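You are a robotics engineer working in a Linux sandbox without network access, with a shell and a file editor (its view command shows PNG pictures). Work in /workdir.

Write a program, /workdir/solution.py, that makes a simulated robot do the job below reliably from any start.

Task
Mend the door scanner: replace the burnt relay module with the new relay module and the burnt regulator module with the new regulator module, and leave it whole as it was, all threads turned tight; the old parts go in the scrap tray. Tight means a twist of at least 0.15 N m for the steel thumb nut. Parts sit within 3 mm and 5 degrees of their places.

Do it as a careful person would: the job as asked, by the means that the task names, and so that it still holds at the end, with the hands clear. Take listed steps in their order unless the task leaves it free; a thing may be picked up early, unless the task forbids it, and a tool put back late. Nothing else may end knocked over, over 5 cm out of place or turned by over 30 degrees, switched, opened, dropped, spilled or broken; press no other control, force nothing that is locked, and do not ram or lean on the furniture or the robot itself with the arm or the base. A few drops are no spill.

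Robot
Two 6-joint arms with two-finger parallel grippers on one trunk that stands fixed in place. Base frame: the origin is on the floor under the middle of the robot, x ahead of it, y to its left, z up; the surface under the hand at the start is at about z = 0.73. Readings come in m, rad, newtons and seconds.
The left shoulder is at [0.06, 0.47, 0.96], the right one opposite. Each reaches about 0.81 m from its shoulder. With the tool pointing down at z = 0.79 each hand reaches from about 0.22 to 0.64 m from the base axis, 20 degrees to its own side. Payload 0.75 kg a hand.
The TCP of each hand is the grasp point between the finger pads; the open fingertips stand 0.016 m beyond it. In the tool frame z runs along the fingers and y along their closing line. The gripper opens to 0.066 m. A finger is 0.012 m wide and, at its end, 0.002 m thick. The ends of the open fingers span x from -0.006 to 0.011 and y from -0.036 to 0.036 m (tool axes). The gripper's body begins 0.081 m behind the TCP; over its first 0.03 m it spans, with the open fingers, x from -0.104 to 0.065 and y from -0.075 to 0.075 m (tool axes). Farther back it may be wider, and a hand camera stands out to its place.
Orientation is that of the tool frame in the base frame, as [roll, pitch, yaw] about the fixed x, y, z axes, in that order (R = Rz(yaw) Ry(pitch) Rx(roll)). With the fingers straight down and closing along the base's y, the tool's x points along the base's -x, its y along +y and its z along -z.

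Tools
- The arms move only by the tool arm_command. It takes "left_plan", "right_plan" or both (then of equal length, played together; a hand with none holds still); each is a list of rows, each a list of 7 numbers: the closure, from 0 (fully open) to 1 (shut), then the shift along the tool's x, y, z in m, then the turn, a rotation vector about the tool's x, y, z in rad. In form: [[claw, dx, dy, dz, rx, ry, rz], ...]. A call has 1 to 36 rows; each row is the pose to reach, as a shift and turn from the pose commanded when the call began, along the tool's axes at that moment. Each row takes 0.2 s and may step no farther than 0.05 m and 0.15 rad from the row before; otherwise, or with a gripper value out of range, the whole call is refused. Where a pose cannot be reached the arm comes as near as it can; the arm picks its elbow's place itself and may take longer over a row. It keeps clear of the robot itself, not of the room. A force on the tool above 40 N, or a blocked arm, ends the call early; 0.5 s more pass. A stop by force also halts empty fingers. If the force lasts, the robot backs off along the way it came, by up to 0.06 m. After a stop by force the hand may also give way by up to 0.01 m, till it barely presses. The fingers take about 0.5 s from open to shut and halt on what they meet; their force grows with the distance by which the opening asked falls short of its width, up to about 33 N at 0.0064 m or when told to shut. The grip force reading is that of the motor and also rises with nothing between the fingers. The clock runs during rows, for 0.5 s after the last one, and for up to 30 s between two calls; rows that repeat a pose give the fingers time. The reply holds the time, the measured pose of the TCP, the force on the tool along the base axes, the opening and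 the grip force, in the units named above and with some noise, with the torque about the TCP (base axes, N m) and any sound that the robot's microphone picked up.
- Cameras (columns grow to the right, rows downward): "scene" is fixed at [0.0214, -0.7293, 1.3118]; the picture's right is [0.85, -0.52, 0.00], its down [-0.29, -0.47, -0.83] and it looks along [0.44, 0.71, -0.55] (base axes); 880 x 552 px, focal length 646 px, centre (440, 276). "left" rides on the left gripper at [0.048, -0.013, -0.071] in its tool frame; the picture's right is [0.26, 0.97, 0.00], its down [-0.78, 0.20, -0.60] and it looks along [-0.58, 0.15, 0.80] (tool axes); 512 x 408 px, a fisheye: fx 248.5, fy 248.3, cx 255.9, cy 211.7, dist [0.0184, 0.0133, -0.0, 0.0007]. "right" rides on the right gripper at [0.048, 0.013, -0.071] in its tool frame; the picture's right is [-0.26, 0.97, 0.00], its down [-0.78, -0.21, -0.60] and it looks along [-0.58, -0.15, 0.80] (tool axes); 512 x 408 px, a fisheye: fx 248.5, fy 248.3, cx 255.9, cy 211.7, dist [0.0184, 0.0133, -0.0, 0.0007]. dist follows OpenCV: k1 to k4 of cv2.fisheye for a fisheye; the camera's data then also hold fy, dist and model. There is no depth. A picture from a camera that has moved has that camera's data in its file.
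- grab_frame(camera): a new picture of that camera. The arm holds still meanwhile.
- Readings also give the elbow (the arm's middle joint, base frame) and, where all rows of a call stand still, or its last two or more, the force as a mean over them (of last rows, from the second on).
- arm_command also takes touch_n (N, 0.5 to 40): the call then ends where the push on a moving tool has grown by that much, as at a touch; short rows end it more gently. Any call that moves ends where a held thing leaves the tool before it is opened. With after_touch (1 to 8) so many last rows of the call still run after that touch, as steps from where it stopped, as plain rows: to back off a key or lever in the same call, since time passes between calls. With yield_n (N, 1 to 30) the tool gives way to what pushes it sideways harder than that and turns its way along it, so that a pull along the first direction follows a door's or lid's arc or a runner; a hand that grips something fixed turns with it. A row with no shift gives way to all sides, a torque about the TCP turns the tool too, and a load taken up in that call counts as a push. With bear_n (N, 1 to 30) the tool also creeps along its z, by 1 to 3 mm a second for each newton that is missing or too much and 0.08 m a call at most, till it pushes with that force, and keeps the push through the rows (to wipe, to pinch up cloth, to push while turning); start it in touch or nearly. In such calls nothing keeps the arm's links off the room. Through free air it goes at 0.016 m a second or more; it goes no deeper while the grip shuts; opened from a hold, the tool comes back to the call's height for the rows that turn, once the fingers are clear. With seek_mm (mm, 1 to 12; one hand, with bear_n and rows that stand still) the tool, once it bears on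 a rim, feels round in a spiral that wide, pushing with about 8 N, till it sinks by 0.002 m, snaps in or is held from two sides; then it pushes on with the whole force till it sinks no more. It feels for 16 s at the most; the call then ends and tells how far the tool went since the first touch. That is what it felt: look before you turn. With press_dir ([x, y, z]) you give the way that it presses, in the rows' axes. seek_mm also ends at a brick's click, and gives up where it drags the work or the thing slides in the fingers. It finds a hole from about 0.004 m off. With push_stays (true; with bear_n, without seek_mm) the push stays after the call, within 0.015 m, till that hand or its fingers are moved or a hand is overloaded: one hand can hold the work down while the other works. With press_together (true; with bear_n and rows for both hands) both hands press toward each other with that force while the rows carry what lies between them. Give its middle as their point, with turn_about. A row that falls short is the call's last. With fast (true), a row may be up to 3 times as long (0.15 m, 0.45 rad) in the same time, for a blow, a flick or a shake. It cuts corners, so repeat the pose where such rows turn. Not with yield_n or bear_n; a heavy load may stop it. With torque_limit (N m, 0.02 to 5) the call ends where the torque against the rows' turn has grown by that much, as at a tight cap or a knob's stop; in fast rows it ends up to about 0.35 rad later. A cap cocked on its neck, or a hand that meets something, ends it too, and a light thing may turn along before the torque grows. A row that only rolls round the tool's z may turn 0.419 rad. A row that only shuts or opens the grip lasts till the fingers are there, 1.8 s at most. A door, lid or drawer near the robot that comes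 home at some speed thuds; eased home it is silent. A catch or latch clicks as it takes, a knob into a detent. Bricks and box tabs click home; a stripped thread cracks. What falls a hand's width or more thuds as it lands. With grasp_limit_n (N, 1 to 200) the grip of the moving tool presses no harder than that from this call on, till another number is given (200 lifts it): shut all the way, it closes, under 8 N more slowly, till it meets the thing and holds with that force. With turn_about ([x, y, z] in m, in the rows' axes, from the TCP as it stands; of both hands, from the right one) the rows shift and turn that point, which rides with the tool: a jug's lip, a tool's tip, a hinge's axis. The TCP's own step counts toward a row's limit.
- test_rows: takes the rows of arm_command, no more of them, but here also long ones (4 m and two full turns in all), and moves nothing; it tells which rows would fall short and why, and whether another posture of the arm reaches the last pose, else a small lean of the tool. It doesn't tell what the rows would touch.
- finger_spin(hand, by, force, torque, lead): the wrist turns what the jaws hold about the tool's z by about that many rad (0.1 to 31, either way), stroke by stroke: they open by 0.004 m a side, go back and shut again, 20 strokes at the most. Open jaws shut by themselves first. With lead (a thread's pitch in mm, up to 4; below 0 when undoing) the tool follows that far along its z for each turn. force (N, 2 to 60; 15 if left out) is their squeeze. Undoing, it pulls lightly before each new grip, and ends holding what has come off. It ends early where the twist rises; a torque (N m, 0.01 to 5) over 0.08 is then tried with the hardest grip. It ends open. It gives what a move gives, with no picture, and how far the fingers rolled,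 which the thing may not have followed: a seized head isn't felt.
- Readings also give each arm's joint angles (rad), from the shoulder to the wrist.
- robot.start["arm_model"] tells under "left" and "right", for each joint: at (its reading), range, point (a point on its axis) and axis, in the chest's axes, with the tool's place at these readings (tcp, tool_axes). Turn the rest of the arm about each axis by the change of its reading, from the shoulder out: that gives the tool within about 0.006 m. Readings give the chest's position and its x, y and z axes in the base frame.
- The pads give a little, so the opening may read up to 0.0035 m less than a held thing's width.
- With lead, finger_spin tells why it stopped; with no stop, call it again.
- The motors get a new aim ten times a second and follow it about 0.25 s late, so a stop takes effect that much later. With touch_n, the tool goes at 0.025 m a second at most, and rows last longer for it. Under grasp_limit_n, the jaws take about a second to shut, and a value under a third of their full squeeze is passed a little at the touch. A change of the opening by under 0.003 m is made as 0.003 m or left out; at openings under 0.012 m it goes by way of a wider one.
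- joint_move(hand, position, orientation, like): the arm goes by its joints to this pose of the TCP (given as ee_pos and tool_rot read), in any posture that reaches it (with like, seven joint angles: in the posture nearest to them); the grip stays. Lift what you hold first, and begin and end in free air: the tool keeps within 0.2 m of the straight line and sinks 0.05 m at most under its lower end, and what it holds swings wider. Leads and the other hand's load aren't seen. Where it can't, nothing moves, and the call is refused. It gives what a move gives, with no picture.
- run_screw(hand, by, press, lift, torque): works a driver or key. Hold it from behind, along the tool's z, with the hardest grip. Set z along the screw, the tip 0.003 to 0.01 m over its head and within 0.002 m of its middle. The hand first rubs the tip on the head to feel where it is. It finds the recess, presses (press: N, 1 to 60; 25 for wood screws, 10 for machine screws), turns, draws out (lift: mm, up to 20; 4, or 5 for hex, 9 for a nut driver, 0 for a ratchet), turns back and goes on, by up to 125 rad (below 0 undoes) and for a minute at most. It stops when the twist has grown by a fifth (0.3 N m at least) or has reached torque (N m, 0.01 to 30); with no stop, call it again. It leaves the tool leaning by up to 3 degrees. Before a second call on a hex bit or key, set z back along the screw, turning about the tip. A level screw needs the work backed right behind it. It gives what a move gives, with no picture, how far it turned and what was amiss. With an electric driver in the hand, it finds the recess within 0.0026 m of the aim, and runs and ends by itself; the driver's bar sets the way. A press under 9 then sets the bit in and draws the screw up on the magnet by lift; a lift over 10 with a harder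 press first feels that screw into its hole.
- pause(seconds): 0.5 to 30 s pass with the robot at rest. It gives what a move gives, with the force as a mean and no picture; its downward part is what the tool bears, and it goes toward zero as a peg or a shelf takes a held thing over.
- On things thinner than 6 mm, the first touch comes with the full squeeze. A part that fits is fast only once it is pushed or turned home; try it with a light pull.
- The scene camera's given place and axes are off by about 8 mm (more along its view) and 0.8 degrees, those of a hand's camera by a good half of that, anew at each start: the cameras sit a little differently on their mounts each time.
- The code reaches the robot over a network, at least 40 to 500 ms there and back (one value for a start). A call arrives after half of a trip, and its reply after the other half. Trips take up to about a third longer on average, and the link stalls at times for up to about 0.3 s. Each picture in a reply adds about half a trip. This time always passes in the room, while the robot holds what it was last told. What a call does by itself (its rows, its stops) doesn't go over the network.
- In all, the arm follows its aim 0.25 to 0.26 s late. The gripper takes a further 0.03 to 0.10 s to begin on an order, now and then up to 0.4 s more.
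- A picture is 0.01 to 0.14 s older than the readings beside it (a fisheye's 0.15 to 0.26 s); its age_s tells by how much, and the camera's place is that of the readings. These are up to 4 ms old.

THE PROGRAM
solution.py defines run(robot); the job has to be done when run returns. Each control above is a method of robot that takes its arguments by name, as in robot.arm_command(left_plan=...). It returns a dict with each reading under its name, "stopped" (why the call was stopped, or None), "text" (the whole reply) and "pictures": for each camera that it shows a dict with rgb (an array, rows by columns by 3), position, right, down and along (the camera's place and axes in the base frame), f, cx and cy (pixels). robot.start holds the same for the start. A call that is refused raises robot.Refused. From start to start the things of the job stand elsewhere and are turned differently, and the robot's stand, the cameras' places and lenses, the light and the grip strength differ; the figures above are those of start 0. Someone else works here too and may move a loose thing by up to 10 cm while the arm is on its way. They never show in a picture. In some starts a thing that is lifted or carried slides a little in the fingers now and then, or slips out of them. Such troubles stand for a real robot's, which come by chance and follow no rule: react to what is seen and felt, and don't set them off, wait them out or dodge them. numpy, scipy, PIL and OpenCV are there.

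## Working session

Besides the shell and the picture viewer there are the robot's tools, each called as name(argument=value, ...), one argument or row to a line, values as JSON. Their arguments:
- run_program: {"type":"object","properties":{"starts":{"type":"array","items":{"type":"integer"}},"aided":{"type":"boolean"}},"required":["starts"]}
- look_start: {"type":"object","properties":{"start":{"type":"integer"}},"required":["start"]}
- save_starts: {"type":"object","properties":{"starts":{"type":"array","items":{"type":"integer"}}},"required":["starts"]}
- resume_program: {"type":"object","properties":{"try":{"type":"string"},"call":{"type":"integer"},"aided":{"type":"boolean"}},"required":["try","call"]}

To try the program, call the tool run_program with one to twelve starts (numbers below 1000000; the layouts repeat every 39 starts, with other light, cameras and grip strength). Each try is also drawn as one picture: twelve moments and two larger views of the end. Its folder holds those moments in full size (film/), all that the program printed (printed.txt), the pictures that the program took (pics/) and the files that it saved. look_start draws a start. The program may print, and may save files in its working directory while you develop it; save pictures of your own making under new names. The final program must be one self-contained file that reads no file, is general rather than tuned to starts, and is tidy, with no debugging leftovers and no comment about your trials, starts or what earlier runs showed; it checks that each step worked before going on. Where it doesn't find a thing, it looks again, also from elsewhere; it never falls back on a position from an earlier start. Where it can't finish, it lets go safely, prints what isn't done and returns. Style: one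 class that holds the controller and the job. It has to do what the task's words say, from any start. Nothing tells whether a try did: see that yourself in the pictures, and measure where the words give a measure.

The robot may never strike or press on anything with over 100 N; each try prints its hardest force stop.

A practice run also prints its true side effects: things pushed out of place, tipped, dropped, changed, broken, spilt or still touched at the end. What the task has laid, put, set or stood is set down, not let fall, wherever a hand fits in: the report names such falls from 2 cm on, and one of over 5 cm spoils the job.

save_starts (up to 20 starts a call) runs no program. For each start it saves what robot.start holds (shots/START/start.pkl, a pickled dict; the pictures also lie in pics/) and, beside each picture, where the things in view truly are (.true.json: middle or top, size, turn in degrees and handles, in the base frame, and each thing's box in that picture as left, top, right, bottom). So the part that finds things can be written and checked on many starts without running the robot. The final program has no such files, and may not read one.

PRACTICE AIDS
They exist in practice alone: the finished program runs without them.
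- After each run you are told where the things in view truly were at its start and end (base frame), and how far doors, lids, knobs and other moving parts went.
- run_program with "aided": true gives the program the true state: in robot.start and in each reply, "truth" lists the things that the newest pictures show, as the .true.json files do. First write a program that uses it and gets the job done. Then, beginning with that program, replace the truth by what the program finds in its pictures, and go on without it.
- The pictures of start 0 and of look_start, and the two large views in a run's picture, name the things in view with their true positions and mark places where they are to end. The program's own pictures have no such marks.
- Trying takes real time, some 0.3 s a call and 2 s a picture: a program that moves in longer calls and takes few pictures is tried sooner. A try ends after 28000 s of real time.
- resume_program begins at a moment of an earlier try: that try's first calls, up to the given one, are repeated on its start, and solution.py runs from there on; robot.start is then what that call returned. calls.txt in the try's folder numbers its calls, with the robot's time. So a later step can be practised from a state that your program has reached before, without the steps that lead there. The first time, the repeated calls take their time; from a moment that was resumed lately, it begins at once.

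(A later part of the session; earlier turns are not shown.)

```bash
        reply = self.read(self.robot.arm_command(**{f"{hand.name}_plan": rows}, **options))
        hand.command, hand.resting = hand.reading if reply["stopped"] else commands[-1], False
        if reply["stopped"] and "torque_limit" not in options:
            raise RuntimeError(f"the {hand.name} hand was stopped: {reply['stopped']}")
        return reply

    def follow(self, hand, path, free=True, lift=0, **options):
        """Lead the joints through these angles, each commanded ahead by as much as friction and a load hold it back.

        In free air, where the joints come to rest shows how much that is.
        """
        start, last, ways, commands = hand.angles, hand.angles, np.zeros(6), []
        lift += getattr(self.held(hand), "weight", 0)
        for angles in path:
            moves = np.abs(angles - last) > 0.4 * JERK
            ways, last = np.where(moves, np.sign(angles - last), ways), np.where(moves, angles, last)
            aim = angles + hand.lag[:, 0] + hand.lag[:, 1] * ways + lift * forward(hand.arm, angles)[1][2] / STIFFNESS
            commands.append(forward(hand.arm, aim)[0])
        calls = int(max(len(path) / 36, np.abs(path[-1] - start).sum() / 2.9)) + 1
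        for rows in np.array_split(np.array(commands), calls):
            reply = self.send(hand, rows, fast=True, **options)
            if reply["stopped"]:
                return reply
        for joint in np.flatnonzero(ways * (free and not lift)):
            row, doubt = np.array([1, ways[joint]]), hand.lag_doubt[joint]
            doubt += np.diag([0.1 + 4 * np.linalg.norm(last[:5] - start[:5]), 0.02]) * JERK[joint] ** 2
            gain = doubt @ row / (row @ doubt @ row + JERK[joint] ** 2)
            hand.lag[joint] += gain * (aim[joint] - hand.angles[joint] - row @ hand.lag[joint])
            doubt -= np.outer(gain, row @ doubt)
        return reply

    def line(self, hand, goal, pace=0.025, sweep=0.28):
        """Joint angles along a straight line of the fingertips, the hand turning as the joints would turn it."""
        first, last, start = hand.angles, self.posture(hand, goal), self.pose(hand)[:3, 3]
        count = int(max(np.linalg.norm(goal[:3, 3] - start) / pace, np.linalg.norm(last - first) / sweep)) + 1
        path = []
        for share in np.r_[np.arange(1, count) / count, 1 - 0.3 / count, 1]:
            angles = first + share * (last - first)
            axes = true_pose(hand.arm, angles, hand.errors)[:3, :3]
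            path.append(self.angles_for(hand, frame(start + share * (goal[:3, 3] - start), axes), angles))
        return path + path[-1:]

    def go(self, hand, goal, pace=0.025, sweep=0.28, **options):
        return self.follow(hand, self.line(hand, goal, pace, sweep), **options)

    def settle(self, hand, goal, near=0.0007, point=np.zeros(3)):
        """Bring a point of the hand to where it would be at the goal, with the least motion of the joints."""
        goal, tolerance = goal @ frame(point), near * np.array([1, 1, 1.6, 20, 20, 10])
        if np.linalg.norm(difference(goal, self.pose(hand) @ frame(point)) / tolerance) > 6:
            self.go(hand, goal @ frame(-point), pace=0.015)
        for _ in range(7):
            pose = self.pose(hand)
            miss = difference(goal, pose @ frame(point)) / tolerance
            if np.linalg.norm(miss) < 1.2:
                break
            slope = carried(pose[:3, :3] @ point) @ forward(hand.arm, hand.angles)[1] / tolerance[:, None]
            step = np.linalg.solve(slope.T @ slope + np.diag(0.02 / JERK ** 2), slope.T @ miss)
            self.follow(hand, [hand.angles + step] * 2)

    def sink(self, hand, depth):
        """Lower the hand by its shoulder alone, so that no other joint's lag can lead it astray."""
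        step = np.eye(6)[1] * depth / -forward(hand.arm, hand.angles)[1][2, 1]
        self.follow(hand, [hand.angles + share * step for share in (0.3, 0.65, 1, 1)], free=False)

    def grip(self, hand, opening, squeeze=FIRM):
        hand.opening = min(opening, OPEN)
        self.send(hand, [hand.command] * 2, grasp_limit_n=squeeze)

    def overlap(self, own, poses, others, margin):
        """How much higher bodies that go through these poses must be to pass over the others."""
        points = np.vstack([apply(pose, outline(solids, 10 * UP, 0.0015)[0]) for solids, pose in own])
        points = np.vstack([apply(pose, points) for pose in poses])
        most = BOARD_TOP + margin - points[:, 2].min()
        for solids, pose in others:
            local = apply(inverse(pose), points)[:, None]
            over = (np.abs(local[..., :2] - solids[:, 1:3]) < solids[:, 4:6] + margin).all(-1)
            most = (solids[:, 3] + solids[:, 6] + margin - local[..., 2])[over].max(initial=most)
        return most

    def travel(self, hand, goal):
        """Bring the hand and its load to a goal, or as near over it as keeps them above all things on the way."""
        start = self.pose(hand)
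        poses = [start] + [true_pose(hand.arm, angles, hand.errors) for angles in self.line(hand, goal)]
        own = [(hand_solids(max(hand.width, hand.opening)), np.eye(4))] + self.bodies(hand, np.eye(4))
        level = self.overlap(own, [raised(pose, -pose[2, 3]) for pose in poses], self.others(hand), MARGIN)
        if level > start[2, 3] + 2 * MM:
            self.go(hand, raised(start, level - start[2, 3]), pace=0.01 if self.held(hand) else 0.02)
        self.go(hand, raised(goal, max(0, level - goal[2, 3])), pace=0.01 if self.scanner.parent is hand else 0.025)

    def rest(self, hand):
        if not hand.resting:
            self.travel(hand, frame((0.33, 0.3 * hand.side, BOARD_TOP + 0.17), DOWN))
            hand.resting = True

    def make_way_for(self, hand):
        self.rest(self.hands[hand is self.hands[0]])

EOF
cat > 4_job.py <<'EOF'
    # Finding things

    def hand_near(self, place):
        return min(self.hands, key=lambda hand: np.linalg.norm(place[:2] - hand.arm.points[1, :2]))

    def look_over(self, hand, place, height, roll):
        """Look from this height over a place on the board, or from as near to it as the hand gets."""
        shoulder = hand.arm.points[1]
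        way = np.r_[place[:2] - shoulder[:2], 0]
        reach = np.sqrt(0.575 ** 2 - (BOARD_TOP + height - WRIST[2] - shoulder[2]) ** 2)
        point = standing(shoulder + unit(way) * np.clip(np.linalg.norm(way), 0.25, reach), 0, BOARD_TOP + height)[:3, 3]
        self.make_way_for(hand)
        hand.opening = OPEN
        self.travel(hand, self.upright(hand, point, roll))
        view = self.look(hand)
        self.see_fingers(view)
        return view

    def seek(self, places=()):
        """Look for all lost things, first over the given places and then over the whole board."""
        sweep = [(x, side * y) for x, y in ((0.38, 0.16), (0.36, 0.34), (0.5, 0.2), (0.28, 0.1)) for side in (1, -1)]
        for roll, place in product((0, 2.0), [*places, *np.array(sweep)]):
            lost = [thing for thing in self.things.values() if thing.lost]
            if not lost:
                return
            view = self.look_over(self.hand_near(place), place, 0.17, roll)
            for thing in lost:
                self.find(view, thing)
        lost = [thing.name for thing in self.things.values() if thing.lost]
        if lost:
            raise RuntimeError(f"can't find the {' or the '.join(lost)}")

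    def survey(self):
        """Find the scanner, the tray and the new modules, and choose a work place that both arms reach."""
        for hand in self.hands:
            self.see_fingers(self.view_of(hand, self.robot.grab_frame(camera=hand.name)["pictures"][hand.name]))
            self.rest(hand)
        self.seek()
        self.calibrate(self.hand_near(self.pose(self.scanner)[:3, 3]))
        self.home = self.pose(self.scanner)
        self.work_place = standing((max(WORK_X, self.home[0, 3] + BOARD[0, 0] + 0.03), 0))

    def calibrate(self, hand):
        """Learn an arm's errors by looking at the scanner from three sides."""
        seen = 0
        for height, roll in ((0.15, 0), (0.13, 1.5), (0.13, -1.5), (0.17, 0.7), (0.17, -0.7)):
            view = self.look_over(hand, self.pose(self.scanner)[:3, 3], height, roll)
            seen += (seen and self.see(view, self.scanner)) or self.find(view, self.scanner)
            if seen == 3:
                return
        raise RuntimeError(f"the {hand.name} camera doesn't make out the scanner")

    def confirm(self, view, thing):
        """Make sure that a thing is where it should be, allowing for a small shift."""
        carrier = thing.parent or thing
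        for shift in (0.001, 0.006):
            self.loosen(carrier, shift * FLAT)
            if self.see(view, carrier):
                return
        carrier.lost = True
        raise RuntimeError(f"the {carrier.name} isn't where it was")

    def inspect(self, thing):
        """Take a close look at a module on the board and settle which way round it lies."""
        place = self.pose(thing)[:3, 3]
        view = self.look_over(self.hand_near(place), place, 0.07, 0)
        self.confirm(view, thing)
        _, pose = self.either_way(view, thing, self.pose(thing), [0.002, 0.002, 0.002, 0.03, 0.03, 0.03])
        if pose[:3, 0] @ self.pose(thing)[:3, 0] < 0:
            self.attach(thing, None, pose, np.array([0.003, 0.003, 0.003, 0.05, 0.05, 0.05]))
            self.confirm(view, thing)

    def scanner_is_down(self, hand):
        share, pose = self.match(self.look(hand), self.scanner, self.pose(self.scanner), [0.003, 0.003, 0.003, 0.05, 0.05, 0.04])
        return share > SURE and apply(pose, [(0, -0.066, 0), (0, 0.066, 0)])[:, 2].max() < BOARD_TOP + 0.005

    # Planning

    def way_of_scanner(self):
        """Boxes round the scanner on its way between its own place and the work place."""
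        way = difference(self.work_place, self.pose(self.scanner))
        return [bounds(self.bodies(self.scanner, moved(self.pose(self.scanner), share * way[:3], share * way[3:])))
                for share in np.linspace(0, 1, 6)]

    def free_place(self, thing, hands):
        """A pose on the board for a thing, with room for the fingers, in reach of one of these hands."""
        (x0, y0), (x1, y1) = BOARD + self.home[:2, 3]
        places = np.array(list(product(np.arange(x0, x1, 0.005), np.arange(y0, y1, 0.005), [BOARD_TOP])))
        taken = [bounds(self.bodies(each)) for each in self.things.values() if each.parent is None and each is not thing]
        taken += self.way_of_scanner()
        larger = [self.things[name] for name in ("cover", "coil board", "clamp")]
        for each in [one for one in larger if one.parent is self.scanner and thing.name.endswith("nut")] + [thing]:
            low, high = bounds([(each.solids, np.eye(4))])
            box = places + low, places + high
            room = np.min([gap_between(box, other) - 0.025 - 0.35 * max(high[2], other[1][2] - BOARD_TOP)
                           for other in taken], 0)
            room = np.minimum(room, np.minimum(box[0][:, :2] - (x0, y0), (x1, y1) - box[1][:, :2]).min(1))
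            reach = np.min([np.linalg.norm((places - hand.arm.points[1])[:, :2], axis=1)
                            for hand in (hands if each is thing else self.hands)], 0)
            room = np.minimum(room, np.minimum(0.57 - reach, reach - 0.26))
            if high[2] > 0.045:
                under_wrists = apply(self.work_place, [(-0.04, -0.27, 0), (0.04, 0.27, 0)])
                room = np.minimum(room, gap_between(box, under_wrists))
            cost = np.linalg.norm(places - self.work_place[:3, 3], axis=1) - 2 * np.minimum(room, 0.01) - 50 * np.minimum(room, 0)
            best = cost.argmin()
            taken.append((box[0][best], box[1][best]))
        if room[best] < -0.02:
            raise RuntimeError(f"no room on the board for the {thing.name}")
        return standing(places[best])

    def grasp_for(self, thing, goal, yaws=(np.pi / 2, -np.pi / 2), lean=0.45):
        """The hand, and its pose in the thing's frame, that best reaches the thing both where it is and at a goal."""
        options, others = [], self.others(thing, self.scanner if thing.parent or thing.mouth * 0 else thing)
        own = [(hand_solids(min(thing.width + 0.02, OPEN)), np.eye(4))]
        for hand, yaw, tilt in product(self.hands, yaws, np.arange(-lean, lean + 0.01, 0.15)):
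            grasp = grasp_at(thing.hold, yaw, tilt)
            poses = [self.pose(thing) @ grasp, goal @ grasp]
            reach = max(np.linalg.norm(stretch(hand.arm, pose)) for pose in poses)
            roll = np.inf if reach > 0.582 else max(abs(self.posture(hand, pose)[5]) for pose in poses)
            if roll < 2.9:
                crowding = max(0, self.overlap(own, poses[:1], others, 2 * MM))
                cost = abs(tilt) + 0.3 * abs(np.cos(yaw)) + 0.02 * roll + 12 * max(0, reach - 0.565) + 30 * crowding
                options.append((cost, hand, grasp))
        return min(options, key=lambda option: option[0])[1:] if options else (None, None)

    # Handling

    def pick(self, hand, thing, grasp):
        hand.opening = min(thing.width + 0.02, OPEN)
        self.travel(hand, raised(self.pose(thing) @ grasp, 0.05))
        self.confirm(self.look(hand), thing)
        self.go(hand, raised(self.pose(thing) @ grasp, 0.025))
        self.confirm(self.look(hand), thing)
        self.settle(hand, raised(self.pose(thing) @ grasp, 0.003), near=0.001)
        self.settle(hand, self.pose(thing) @ grasp)
        self.grip(hand, 0)
        if not -0.003 < hand.width - thing.width < (0.003 if abs(grasp[0, 1]) > 0.5 else 0.02):
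            raise RuntimeError(f"the fingers missed the {thing.name}")

    def take(self, hand, thing, grasp):
        self.attach(thing, hand, inverse(grasp), IN_HAND, np.zeros(3))

    def see_held(self, view, thing):
        """Measure how a thing sits in the fingers, allowing for it having slid."""
        for slide in (0.3, 4):
            self.loosen(thing, slide * IN_HAND * [1, 0.2, 1, 0.2, 1, 0.2], np.zeros(3))
            if self.see(view, thing):
                return True
        return False

    def release(self, hand, thing, parent, local):
        self.attach(thing, parent, local, (0.002 if parent is None else 0.0004) * FLAT)
        self.grip(hand, hand.width + 0.018)
        self.go(hand, raised(self.pose(hand), 0.03), pace=0.01)

    def set_down(self, hand, thing, place):
        """Carry a held thing to a place, lower it till it stands and let go."""
        self.travel(hand, place @ inverse(thing.local))
        self.see_held(self.look(hand), thing)
        self.settle(hand, raised(place, 0.002) @ inverse(thing.local), near=0.0015)
        self.sink(hand, self.pose(thing)[2, 3] - place[2, 3] + 0.0005)
        pose = self.pose(thing)
        self.release(hand, thing, None, standing(pose[:3, 3], yaw_of(pose), place[2, 3]))

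    def move(self, thing, place, **options):
        hand, grasp = self.grasp_for(thing, place, **options)
        if hand is None:
            raise RuntimeError(f"the {thing.name} is out of reach")
        self.make_way_for(hand)
        self.pick(hand, thing, grasp)
        self.take(hand, thing, grasp)
        self.set_down(hand, thing, place)
        self.confirm(self.look(hand), thing)

    def put_aside(self, thing):
        """Move a module to a free place on its own side, taking it by any two faces."""
        self.inspect(thing)
        place = self.free_place(thing, [self.hand_near(self.pose(thing)[:3, 3])])
        self.move(thing, place, yaws=np.arange(4) * np.pi / 2, lean=0.75)

    def enter(self, hand, thing, seat):
        """Bring a held thing over its seat on the scanner and feel it onto its studs or into its sockets."""
        mouth = frame((0, 0, thing.mouth)) @ seat
        for shift in ((0.06 * (thing.name == "cover"), 0, 0.02), (0, 0, 0.008)):
            (self.travel if shift[2] > 0.01 else self.go)(hand, self.pose(self.scanner) @ frame(shift) @ mouth @ inverse(thing.local))
            view = self.look(hand)
            if not self.see_held(view, thing):
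                raise RuntimeError(f"the camera doesn't make out the held {thing.name}")
            self.loosen(self.scanner, 0.001 * FLAT)
            self.see(view, self.scanner)
            if shift[0]:
                self.travel(hand, self.pose(self.scanner) @ mouth @ inverse(thing.local))
        ends = np.array([(0, -1, 0), (0, 1, 0)]) * 0.8 * thing.solids[0, 5]
        for number in range(12):
            aside = max(0, number - 1) ** 0.5 * 0.0007 * np.array([np.cos(2.4 * number), np.sin(2.4 * number), 0])
            slant = forward(hand.arm, hand.angles)[1][:3, 1]
            goal = moved(self.pose(self.scanner) @ mouth, aside + 0.002 * slant / slant[2])
            self.settle(hand, goal @ inverse(thing.local), near=0.0005, point=thing.local[:3, 3])
            self.sink(hand, self.pose(thing)[2, 3] - goal[2, 3] + 0.0065)
            view = self.look(hand)
            self.see_held(view, thing)
            if apply(self.pose(thing), ends)[:, 2].max() < BOARD_TOP + mouth[2, 3] - 0.002:
                return
            self.loosen(self.scanner, 0.0005 * FLAT)
            self.see(view, self.scanner)
        raise RuntimeError(f"the {thing.name} doesn't go in")

    # The steps of the job

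    def clear_way(self):
        for name in ("new relay", "new regulator"):
            box = bounds(self.bodies(self.things[name]))
            gaps = [gap_between(box, other) for other in self.way_of_scanner()]
            if min(gaps[1:]) < 0.018 or gaps[-1] < 0.04:
                self.put_aside(self.things[name])

    def bring_scanner(self):
        self.clear_way()
        self.move(self.scanner, self.work_place)

    def return_scanner(self):
        self.move(self.scanner, self.home)

    def on_nut(self, hand, nut, roll, rise=0.0):
        return self.upright(hand, apply(self.pose(nut), nut.hold + rise * UP), roll)

    def grip_nut(self, hand, nut, roll, squeeze):
        """Take a new hold of a nut on its stud, with the wrist at this roll."""
        if hand.opening == 0:
            self.grip(hand, 0.036)
        self.go(hand, self.on_nut(hand, nut, roll))
        self.confirm(self.look(hand), nut)
        self.settle(hand, self.on_nut(hand, nut, roll), near=0.0008)
        self.grip(hand, 0, squeeze)
        if abs(hand.width - nut.width) > 0.002:
            raise RuntimeError(f"the fingers missed the {nut.name}")

    def turn_nut(self, hand, nut, roll, **options):
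        """Roll the wrist to this angle with the nut, following its thread."""
        start = hand.angles[5]
        reply = self.go(hand, self.on_nut(hand, nut, roll, (start - roll) * PITCH / (2 * np.pi)), free=False, **options)
        height = nut.local[2, 3] + (start - hand.angles[5]) * PITCH / (2 * np.pi)
        nut.local[2, 3] = np.clip(height, nut.seat[2, 3], nut.seat[2, 3] + THREAD)
        return reply

    def come_to_nut(self, hand, nut, roll):
        self.make_way_for(hand)
        hand.opening = 0.04
        self.travel(hand, self.on_nut(hand, nut, roll, 0.03))
        self.confirm(self.look(hand), nut)
        self.settle(hand, self.on_nut(hand, nut, roll, 0.014), near=0.0015)

    def take_off_nut(self, nut):
        if nut.parent is None:
            return
        hand = self.hand_near(self.pose(nut)[:3, 3])
        self.come_to_nut(hand, nut, ROLL)
        self.grip_nut(hand, nut, ROLL, FIRM)
        self.turn_nut(hand, nut, ROLL - 0.8, sweep=0.06)
        self.turn_nut(hand, nut, -ROLL)
        while nut.local[2, 3] < nut.seat[2, 3] + THREAD:
            self.grip_nut(hand, nut, ROLL, LIGHT)
            self.turn_nut(hand, nut, -ROLL)
        self.grip_nut(hand, nut, ROLL, FIRM)
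        self.turn_nut(hand, nut, 0)
        on_stud, gripped = nut.local, self.pose(hand)
        self.take(hand, nut, frame(nut.hold, DOWN))
        self.go(hand, raised(gripped, 0.012), pace=0.004, free=False)
        if not self.scanner_is_down(hand):
            self.go(hand, gripped, pace=0.004, free=False)
            self.attach(nut, self.scanner, raised(on_stud, -PITCH), np.zeros(6))
            raise RuntimeError(f"the {nut.name} is still on its thread")
        place = self.free_place(nut, [hand])[:3, 3]
        self.set_down(hand, nut, self.upright(hand, place, 0) @ frame(axes=DOWN))
        self.confirm(self.look(hand), nut)

    def take_off(self, thing):
        if thing.parent is not None:
            self.move(thing, self.free_place(thing, self.hands))

    def leaning(self, hand, point):
        """A grasp across the scanner that leans to the hand's own side and so leaves room for the other hand."""
        return grasp_at(point, hand.side * np.pi / 2, -LEAN * hand.side * hand.side) 

    def hold_down(self, hand, y):
        """Press the back plate on the board with the fingertips, on both sides of its circuit board."""
        touch = self.leaning(hand, np.array([0, y, 0.006]))
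        self.make_way_for(hand)
        hand.opening = 0.057
        self.travel(hand, raised(self.pose(self.scanner) @ touch, 0.04))
        self.confirm(self.look(hand), self.scanner)
        self.settle(hand, raised(self.pose(self.scanner) @ touch, 0.004), near=0.001)
        for force in (0, 8, 16):
            self.go(hand, raised(self.pose(self.scanner) @ touch, -0.002), pace=0.003, free=False, lift=-force)

    def pull(self, hand, holder, thing):
        """Draw a module out of its sockets while the other hand holds the scanner down."""
        self.hold_down(holder, thing.seat[1, 3] + 0.05 * holder.side)
        grasp = self.leaning(hand, thing.hold + 0.001 * UP)
        self.pick(hand, thing, grasp)
        gripped = self.pose(hand)
        for force in range(0, 16, 2):
            reply = self.go(hand, raised(gripped, 0.004), free=False, lift=force)
            if "pop" in reply.get("heard", "") or self.pose(hand)[2, 3] > gripped[2, 3] + 0.006:
                break
        self.take(hand, thing, grasp)
        self.go(hand, raised(gripped, 0.025), pace=0.008, free=False)
        if not self.scanner_is_down(hand):
            self.go(hand, gripped, pace=0.005, free=False)
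            self.attach(thing, self.scanner, thing.seat, np.zeros(6))
            raise RuntimeError(f"the {thing.name} doesn't come out")

    def scrap(self, thing, offset):
        hand = self.hand_near(self.pose(self.tray)[:3, 3])
        holder = self.hands[hand is self.hands[0]]
        self.confirm(self.look_over(hand, self.pose(self.tray)[:3, 3], 0.13, 0), self.tray)
        self.pull(hand, holder, thing)
        place = self.pose(self.tray) @ frame((0, offset, 0.004))
        self.set_down(hand, thing, place)
        self.rest(holder)

    def plug_in(self, thing):
        self.inspect(thing)
        hand, grasp = self.grasp_for(thing, self.pose(self.scanner) @ thing.seat)
        if hand is None:
            self.put_aside(thing)
            hand, grasp = self.grasp_for(thing, self.pose(self.scanner) @ thing.seat)
        self.make_way_for(hand)
        self.pick(hand, thing, grasp)
        self.take(hand, thing, grasp)
        self.enter(hand, thing, thing.seat)
        goal, snapped = self.pose(self.scanner) @ thing.seat @ inverse(thing.local), False
        for force in range(0, 30, 4):
            reply = self.go(hand, raised(goal, -0.001), free=False, lift=-force)
            if snapped:
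                break
            snapped = "snap" in reply.get("heard", "")
        self.go(hand, goal, free=False)
        if not snapped:
            raise RuntimeError(f"the {thing.name} didn't snap in")
        self.release(hand, thing, self.scanner, thing.seat)

    def put_on(self, thing):
        hand, grasp = self.grasp_for(thing, self.pose(self.scanner) @ thing.seat)
        self.make_way_for(hand)
        self.pick(hand, thing, grasp)
        self.take(hand, thing, grasp)
        self.enter(hand, thing, thing.seat)
        self.go(hand, raised(self.pose(self.scanner) @ thing.seat, -0.001) @ inverse(thing.local), pace=0.005, free=False)
        self.see_held(self.look(hand), thing)
        if self.pose(thing)[2, 3] > BOARD_TOP + thing.seat[2, 3] + 0.003:
            raise RuntimeError(f"the {thing.name} sticks on the studs")
        self.release(hand, thing, self.scanner, thing.seat)

    def screw_on(self, nut):
        hand = self.hand_near(apply(self.pose(self.scanner), nut.seat[:3, 3]))
        if nut.parent is None:
            grasp = frame(nut.hold, DOWN)
            nut.local = self.upright(hand, nut.local[:3, 3], 0) @ frame(axes=DOWN)
            self.make_way_for(hand)
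            self.pick(hand, nut, grasp)
            self.take(hand, nut, grasp)
            stud = self.pose(self.scanner) @ nut.seat
            seat = inverse(self.pose(self.scanner)) @ self.upright(hand, stud[:3, 3], -ROLL) @ frame(axes=DOWN)
            self.enter(hand, nut, seat)
            self.attach(nut, self.scanner, raised(nut.seat, THREAD), np.zeros(6))
            self.go(hand, self.on_nut(hand, nut, -ROLL, -0.001), free=False)
            self.turn_nut(hand, nut, ROLL, lift=-2)
        else:
            self.come_to_nut(hand, nut, -ROLL)
        while nut.local[2, 3] > nut.seat[2, 3] + 1.1 * PITCH:
            self.grip_nut(hand, nut, -ROLL, LIGHT)
            self.turn_nut(hand, nut, ROLL)
        self.tighten(hand, nut)
        self.grip(hand, 0.04)
        self.go(hand, raised(self.pose(hand), 0.03))

    def tighten(self, hand, nut):
        """Turn a nut slowly till it bears, and on in small steps till the twist is well over tight, friction apart."""
        for _ in range(4):
            self.grip_nut(hand, nut, -ROLL, FIRM)
            if self.turn_nut(hand, nut, ROLL, sweep=0.12, torque_limit=0.12)["stopped"]:
                break
        self.grip_nut(hand, nut, -1, FIRM)
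        twists = [0]
        for _ in range(20):
            self.turn_nut(hand, nut, hand.angles[5] + 0.03 + twists[-1] / STIFFNESS[5], lift=-3)
            behind = solve(hand.arm, hand.command, hand.angles)[5] - hand.angles[5] - hand.lag[5].sum()
            twists.append(behind * STIFFNESS[5])
            if min(twists[-2:]) > 1.8 * TIGHT:
                return
        if max(twists) < 1.4 * TIGHT:
            raise RuntimeError(f"the {nut.name} doesn't get tight")

    def steps(self):
        things = self.things
        nuts = [things["left nut"], things["right nut"]]
        stack = [things[name] for name in ("cover", "coil board", "clamp")]
        yield "find the parts", self.survey
        yield "bring the scanner within reach", self.bring_scanner
        for hand in self.hands:
            yield f"calibrate the {hand.name} arm", self.calibrate, hand
        for nut in nuts:
            yield f"take off the {nut.name}", self.take_off_nut, nut
        for thing in stack:
            yield f"take off the {thing.name}", self.take_off, thing
        for name, offset in (("relay", 0.033), ("regulator", -0.033)):
            yield f"put the burnt {name} in the tray", self.scrap, things[f"burnt {name}"], offset
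            yield f"plug in the new {name}", self.plug_in, things[f"new {name}"]
        for thing in reversed(stack):
            yield f"put the {thing.name} back", self.put_on, thing
        for nut in nuts:
            yield f"screw the {nut.name} tight", self.screw_on, nut
        yield "put the scanner back in its place", self.return_scanner

    def free_hands(self):
        """Set down what the hands hold and take them out of the way."""
        for hand in sorted(self.hands, key=lambda each: each.opening):
            thing = self.held(hand)
            if thing and hand.width < thing.width - 0.004:
                pose = self.pose(thing)
                self.attach(thing, None, standing(pose[:3, 3], yaw_of(pose)), np.zeros(6))
                thing.lost = True
            elif thing:
                place = standing(self.pose(thing)[:3, 3]) if thing is self.scanner else self.free_place(thing, [hand])
                self.set_down(hand, thing, place)
            self.grip(hand, max(hand.opening, hand.width + 0.018))
            self.go(hand, raised(self.pose(hand), 0.03), pace=0.01)
        for hand in self.hands:
            self.rest(hand)

    def attempt(self, step, *arguments):
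        for number in range(5):
            try:
                if number:
                    self.free_hands()
                    self.seek([self.pose(thing)[:3, 3] for thing in self.things.values() if thing.lost and self.home is not None])
                step(*arguments)
                return True
            except (RuntimeError, self.robot.Refused) as trouble:
                print(f"Trouble: {trouble}")
        return False

    def mend(self):
        steps = list(self.steps())
        while steps and self.attempt(*steps[0][1:]):
            steps.pop(0)
        self.attempt(self.free_hands)
        print("Not done: " + "; ".join(step[0] for step in steps) if steps else "The scanner is mended.")


def run(robot):
    Mender(robot).mend()
EOF
cat > ../build.sh <<'EOF'
#!/bin/sh
cd /workdir; cat src/1_geo.py src/2_arm.py src/3_ctl.py src/4_job.py > tools/mend.py
if [ "$1" = final ]; then cp tools/mend.py solution.py; fi
EOF
chmod +x ../build.sh; ../build.sh; cd ../tools; python3 -c "
import mend, numpy as np
from mend import *
print(grasp_at(np.zeros(3),np.pi/2,-.45)[:3,:3].round(2)); print((turn([-.45,0,0])@turn([0,0,np.pi/2])@DOWN).round(2))
print(grasp_at(np.zeros(3),-np.pi/2,-.45)[:3,:3].round(2)); print((turn([.45,0,0])@turn([0,0,-np.pi/2])@DOWN).round(2))
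"
```

```text
[[-0.   -1.    0.  ]
 [-0.9   0.    0.43]
 [-0.43  0.   -0.9 ]]
[[-0.   -1.    0.  ]
 [-0.9   0.   -0.43]
 [ 0.43 -0.   -0.9 ]]
[[-0.    1.    0.  ]
 [ 0.9   0.   -0.43]
 [-0.43  0.   -0.9 ]]
[[-0.    1.    0.  ]
 [ 0.9   0.    0.43]
 [ 0.43  0.   -0.9 ]]
```

```bash
cd /workdir; ls; cat build.sh; wc -l src/*
```

```text
build.sh
pics
runs
shots
solution.py
src
start0
tools
view
#!/bin/sh
cd /workdir; cat src/1_geo.py src/2_arm.py src/3_ctl.py src/4_job.py > tools/mend.py
if [ "$1" = final ]; then cp tools/mend.py solution.py; fi
  341 src/1_geo.py
  160 src/2_arm.py
  304 src/3_ctl.py
  453 src/4_job.py
 1258 total
```

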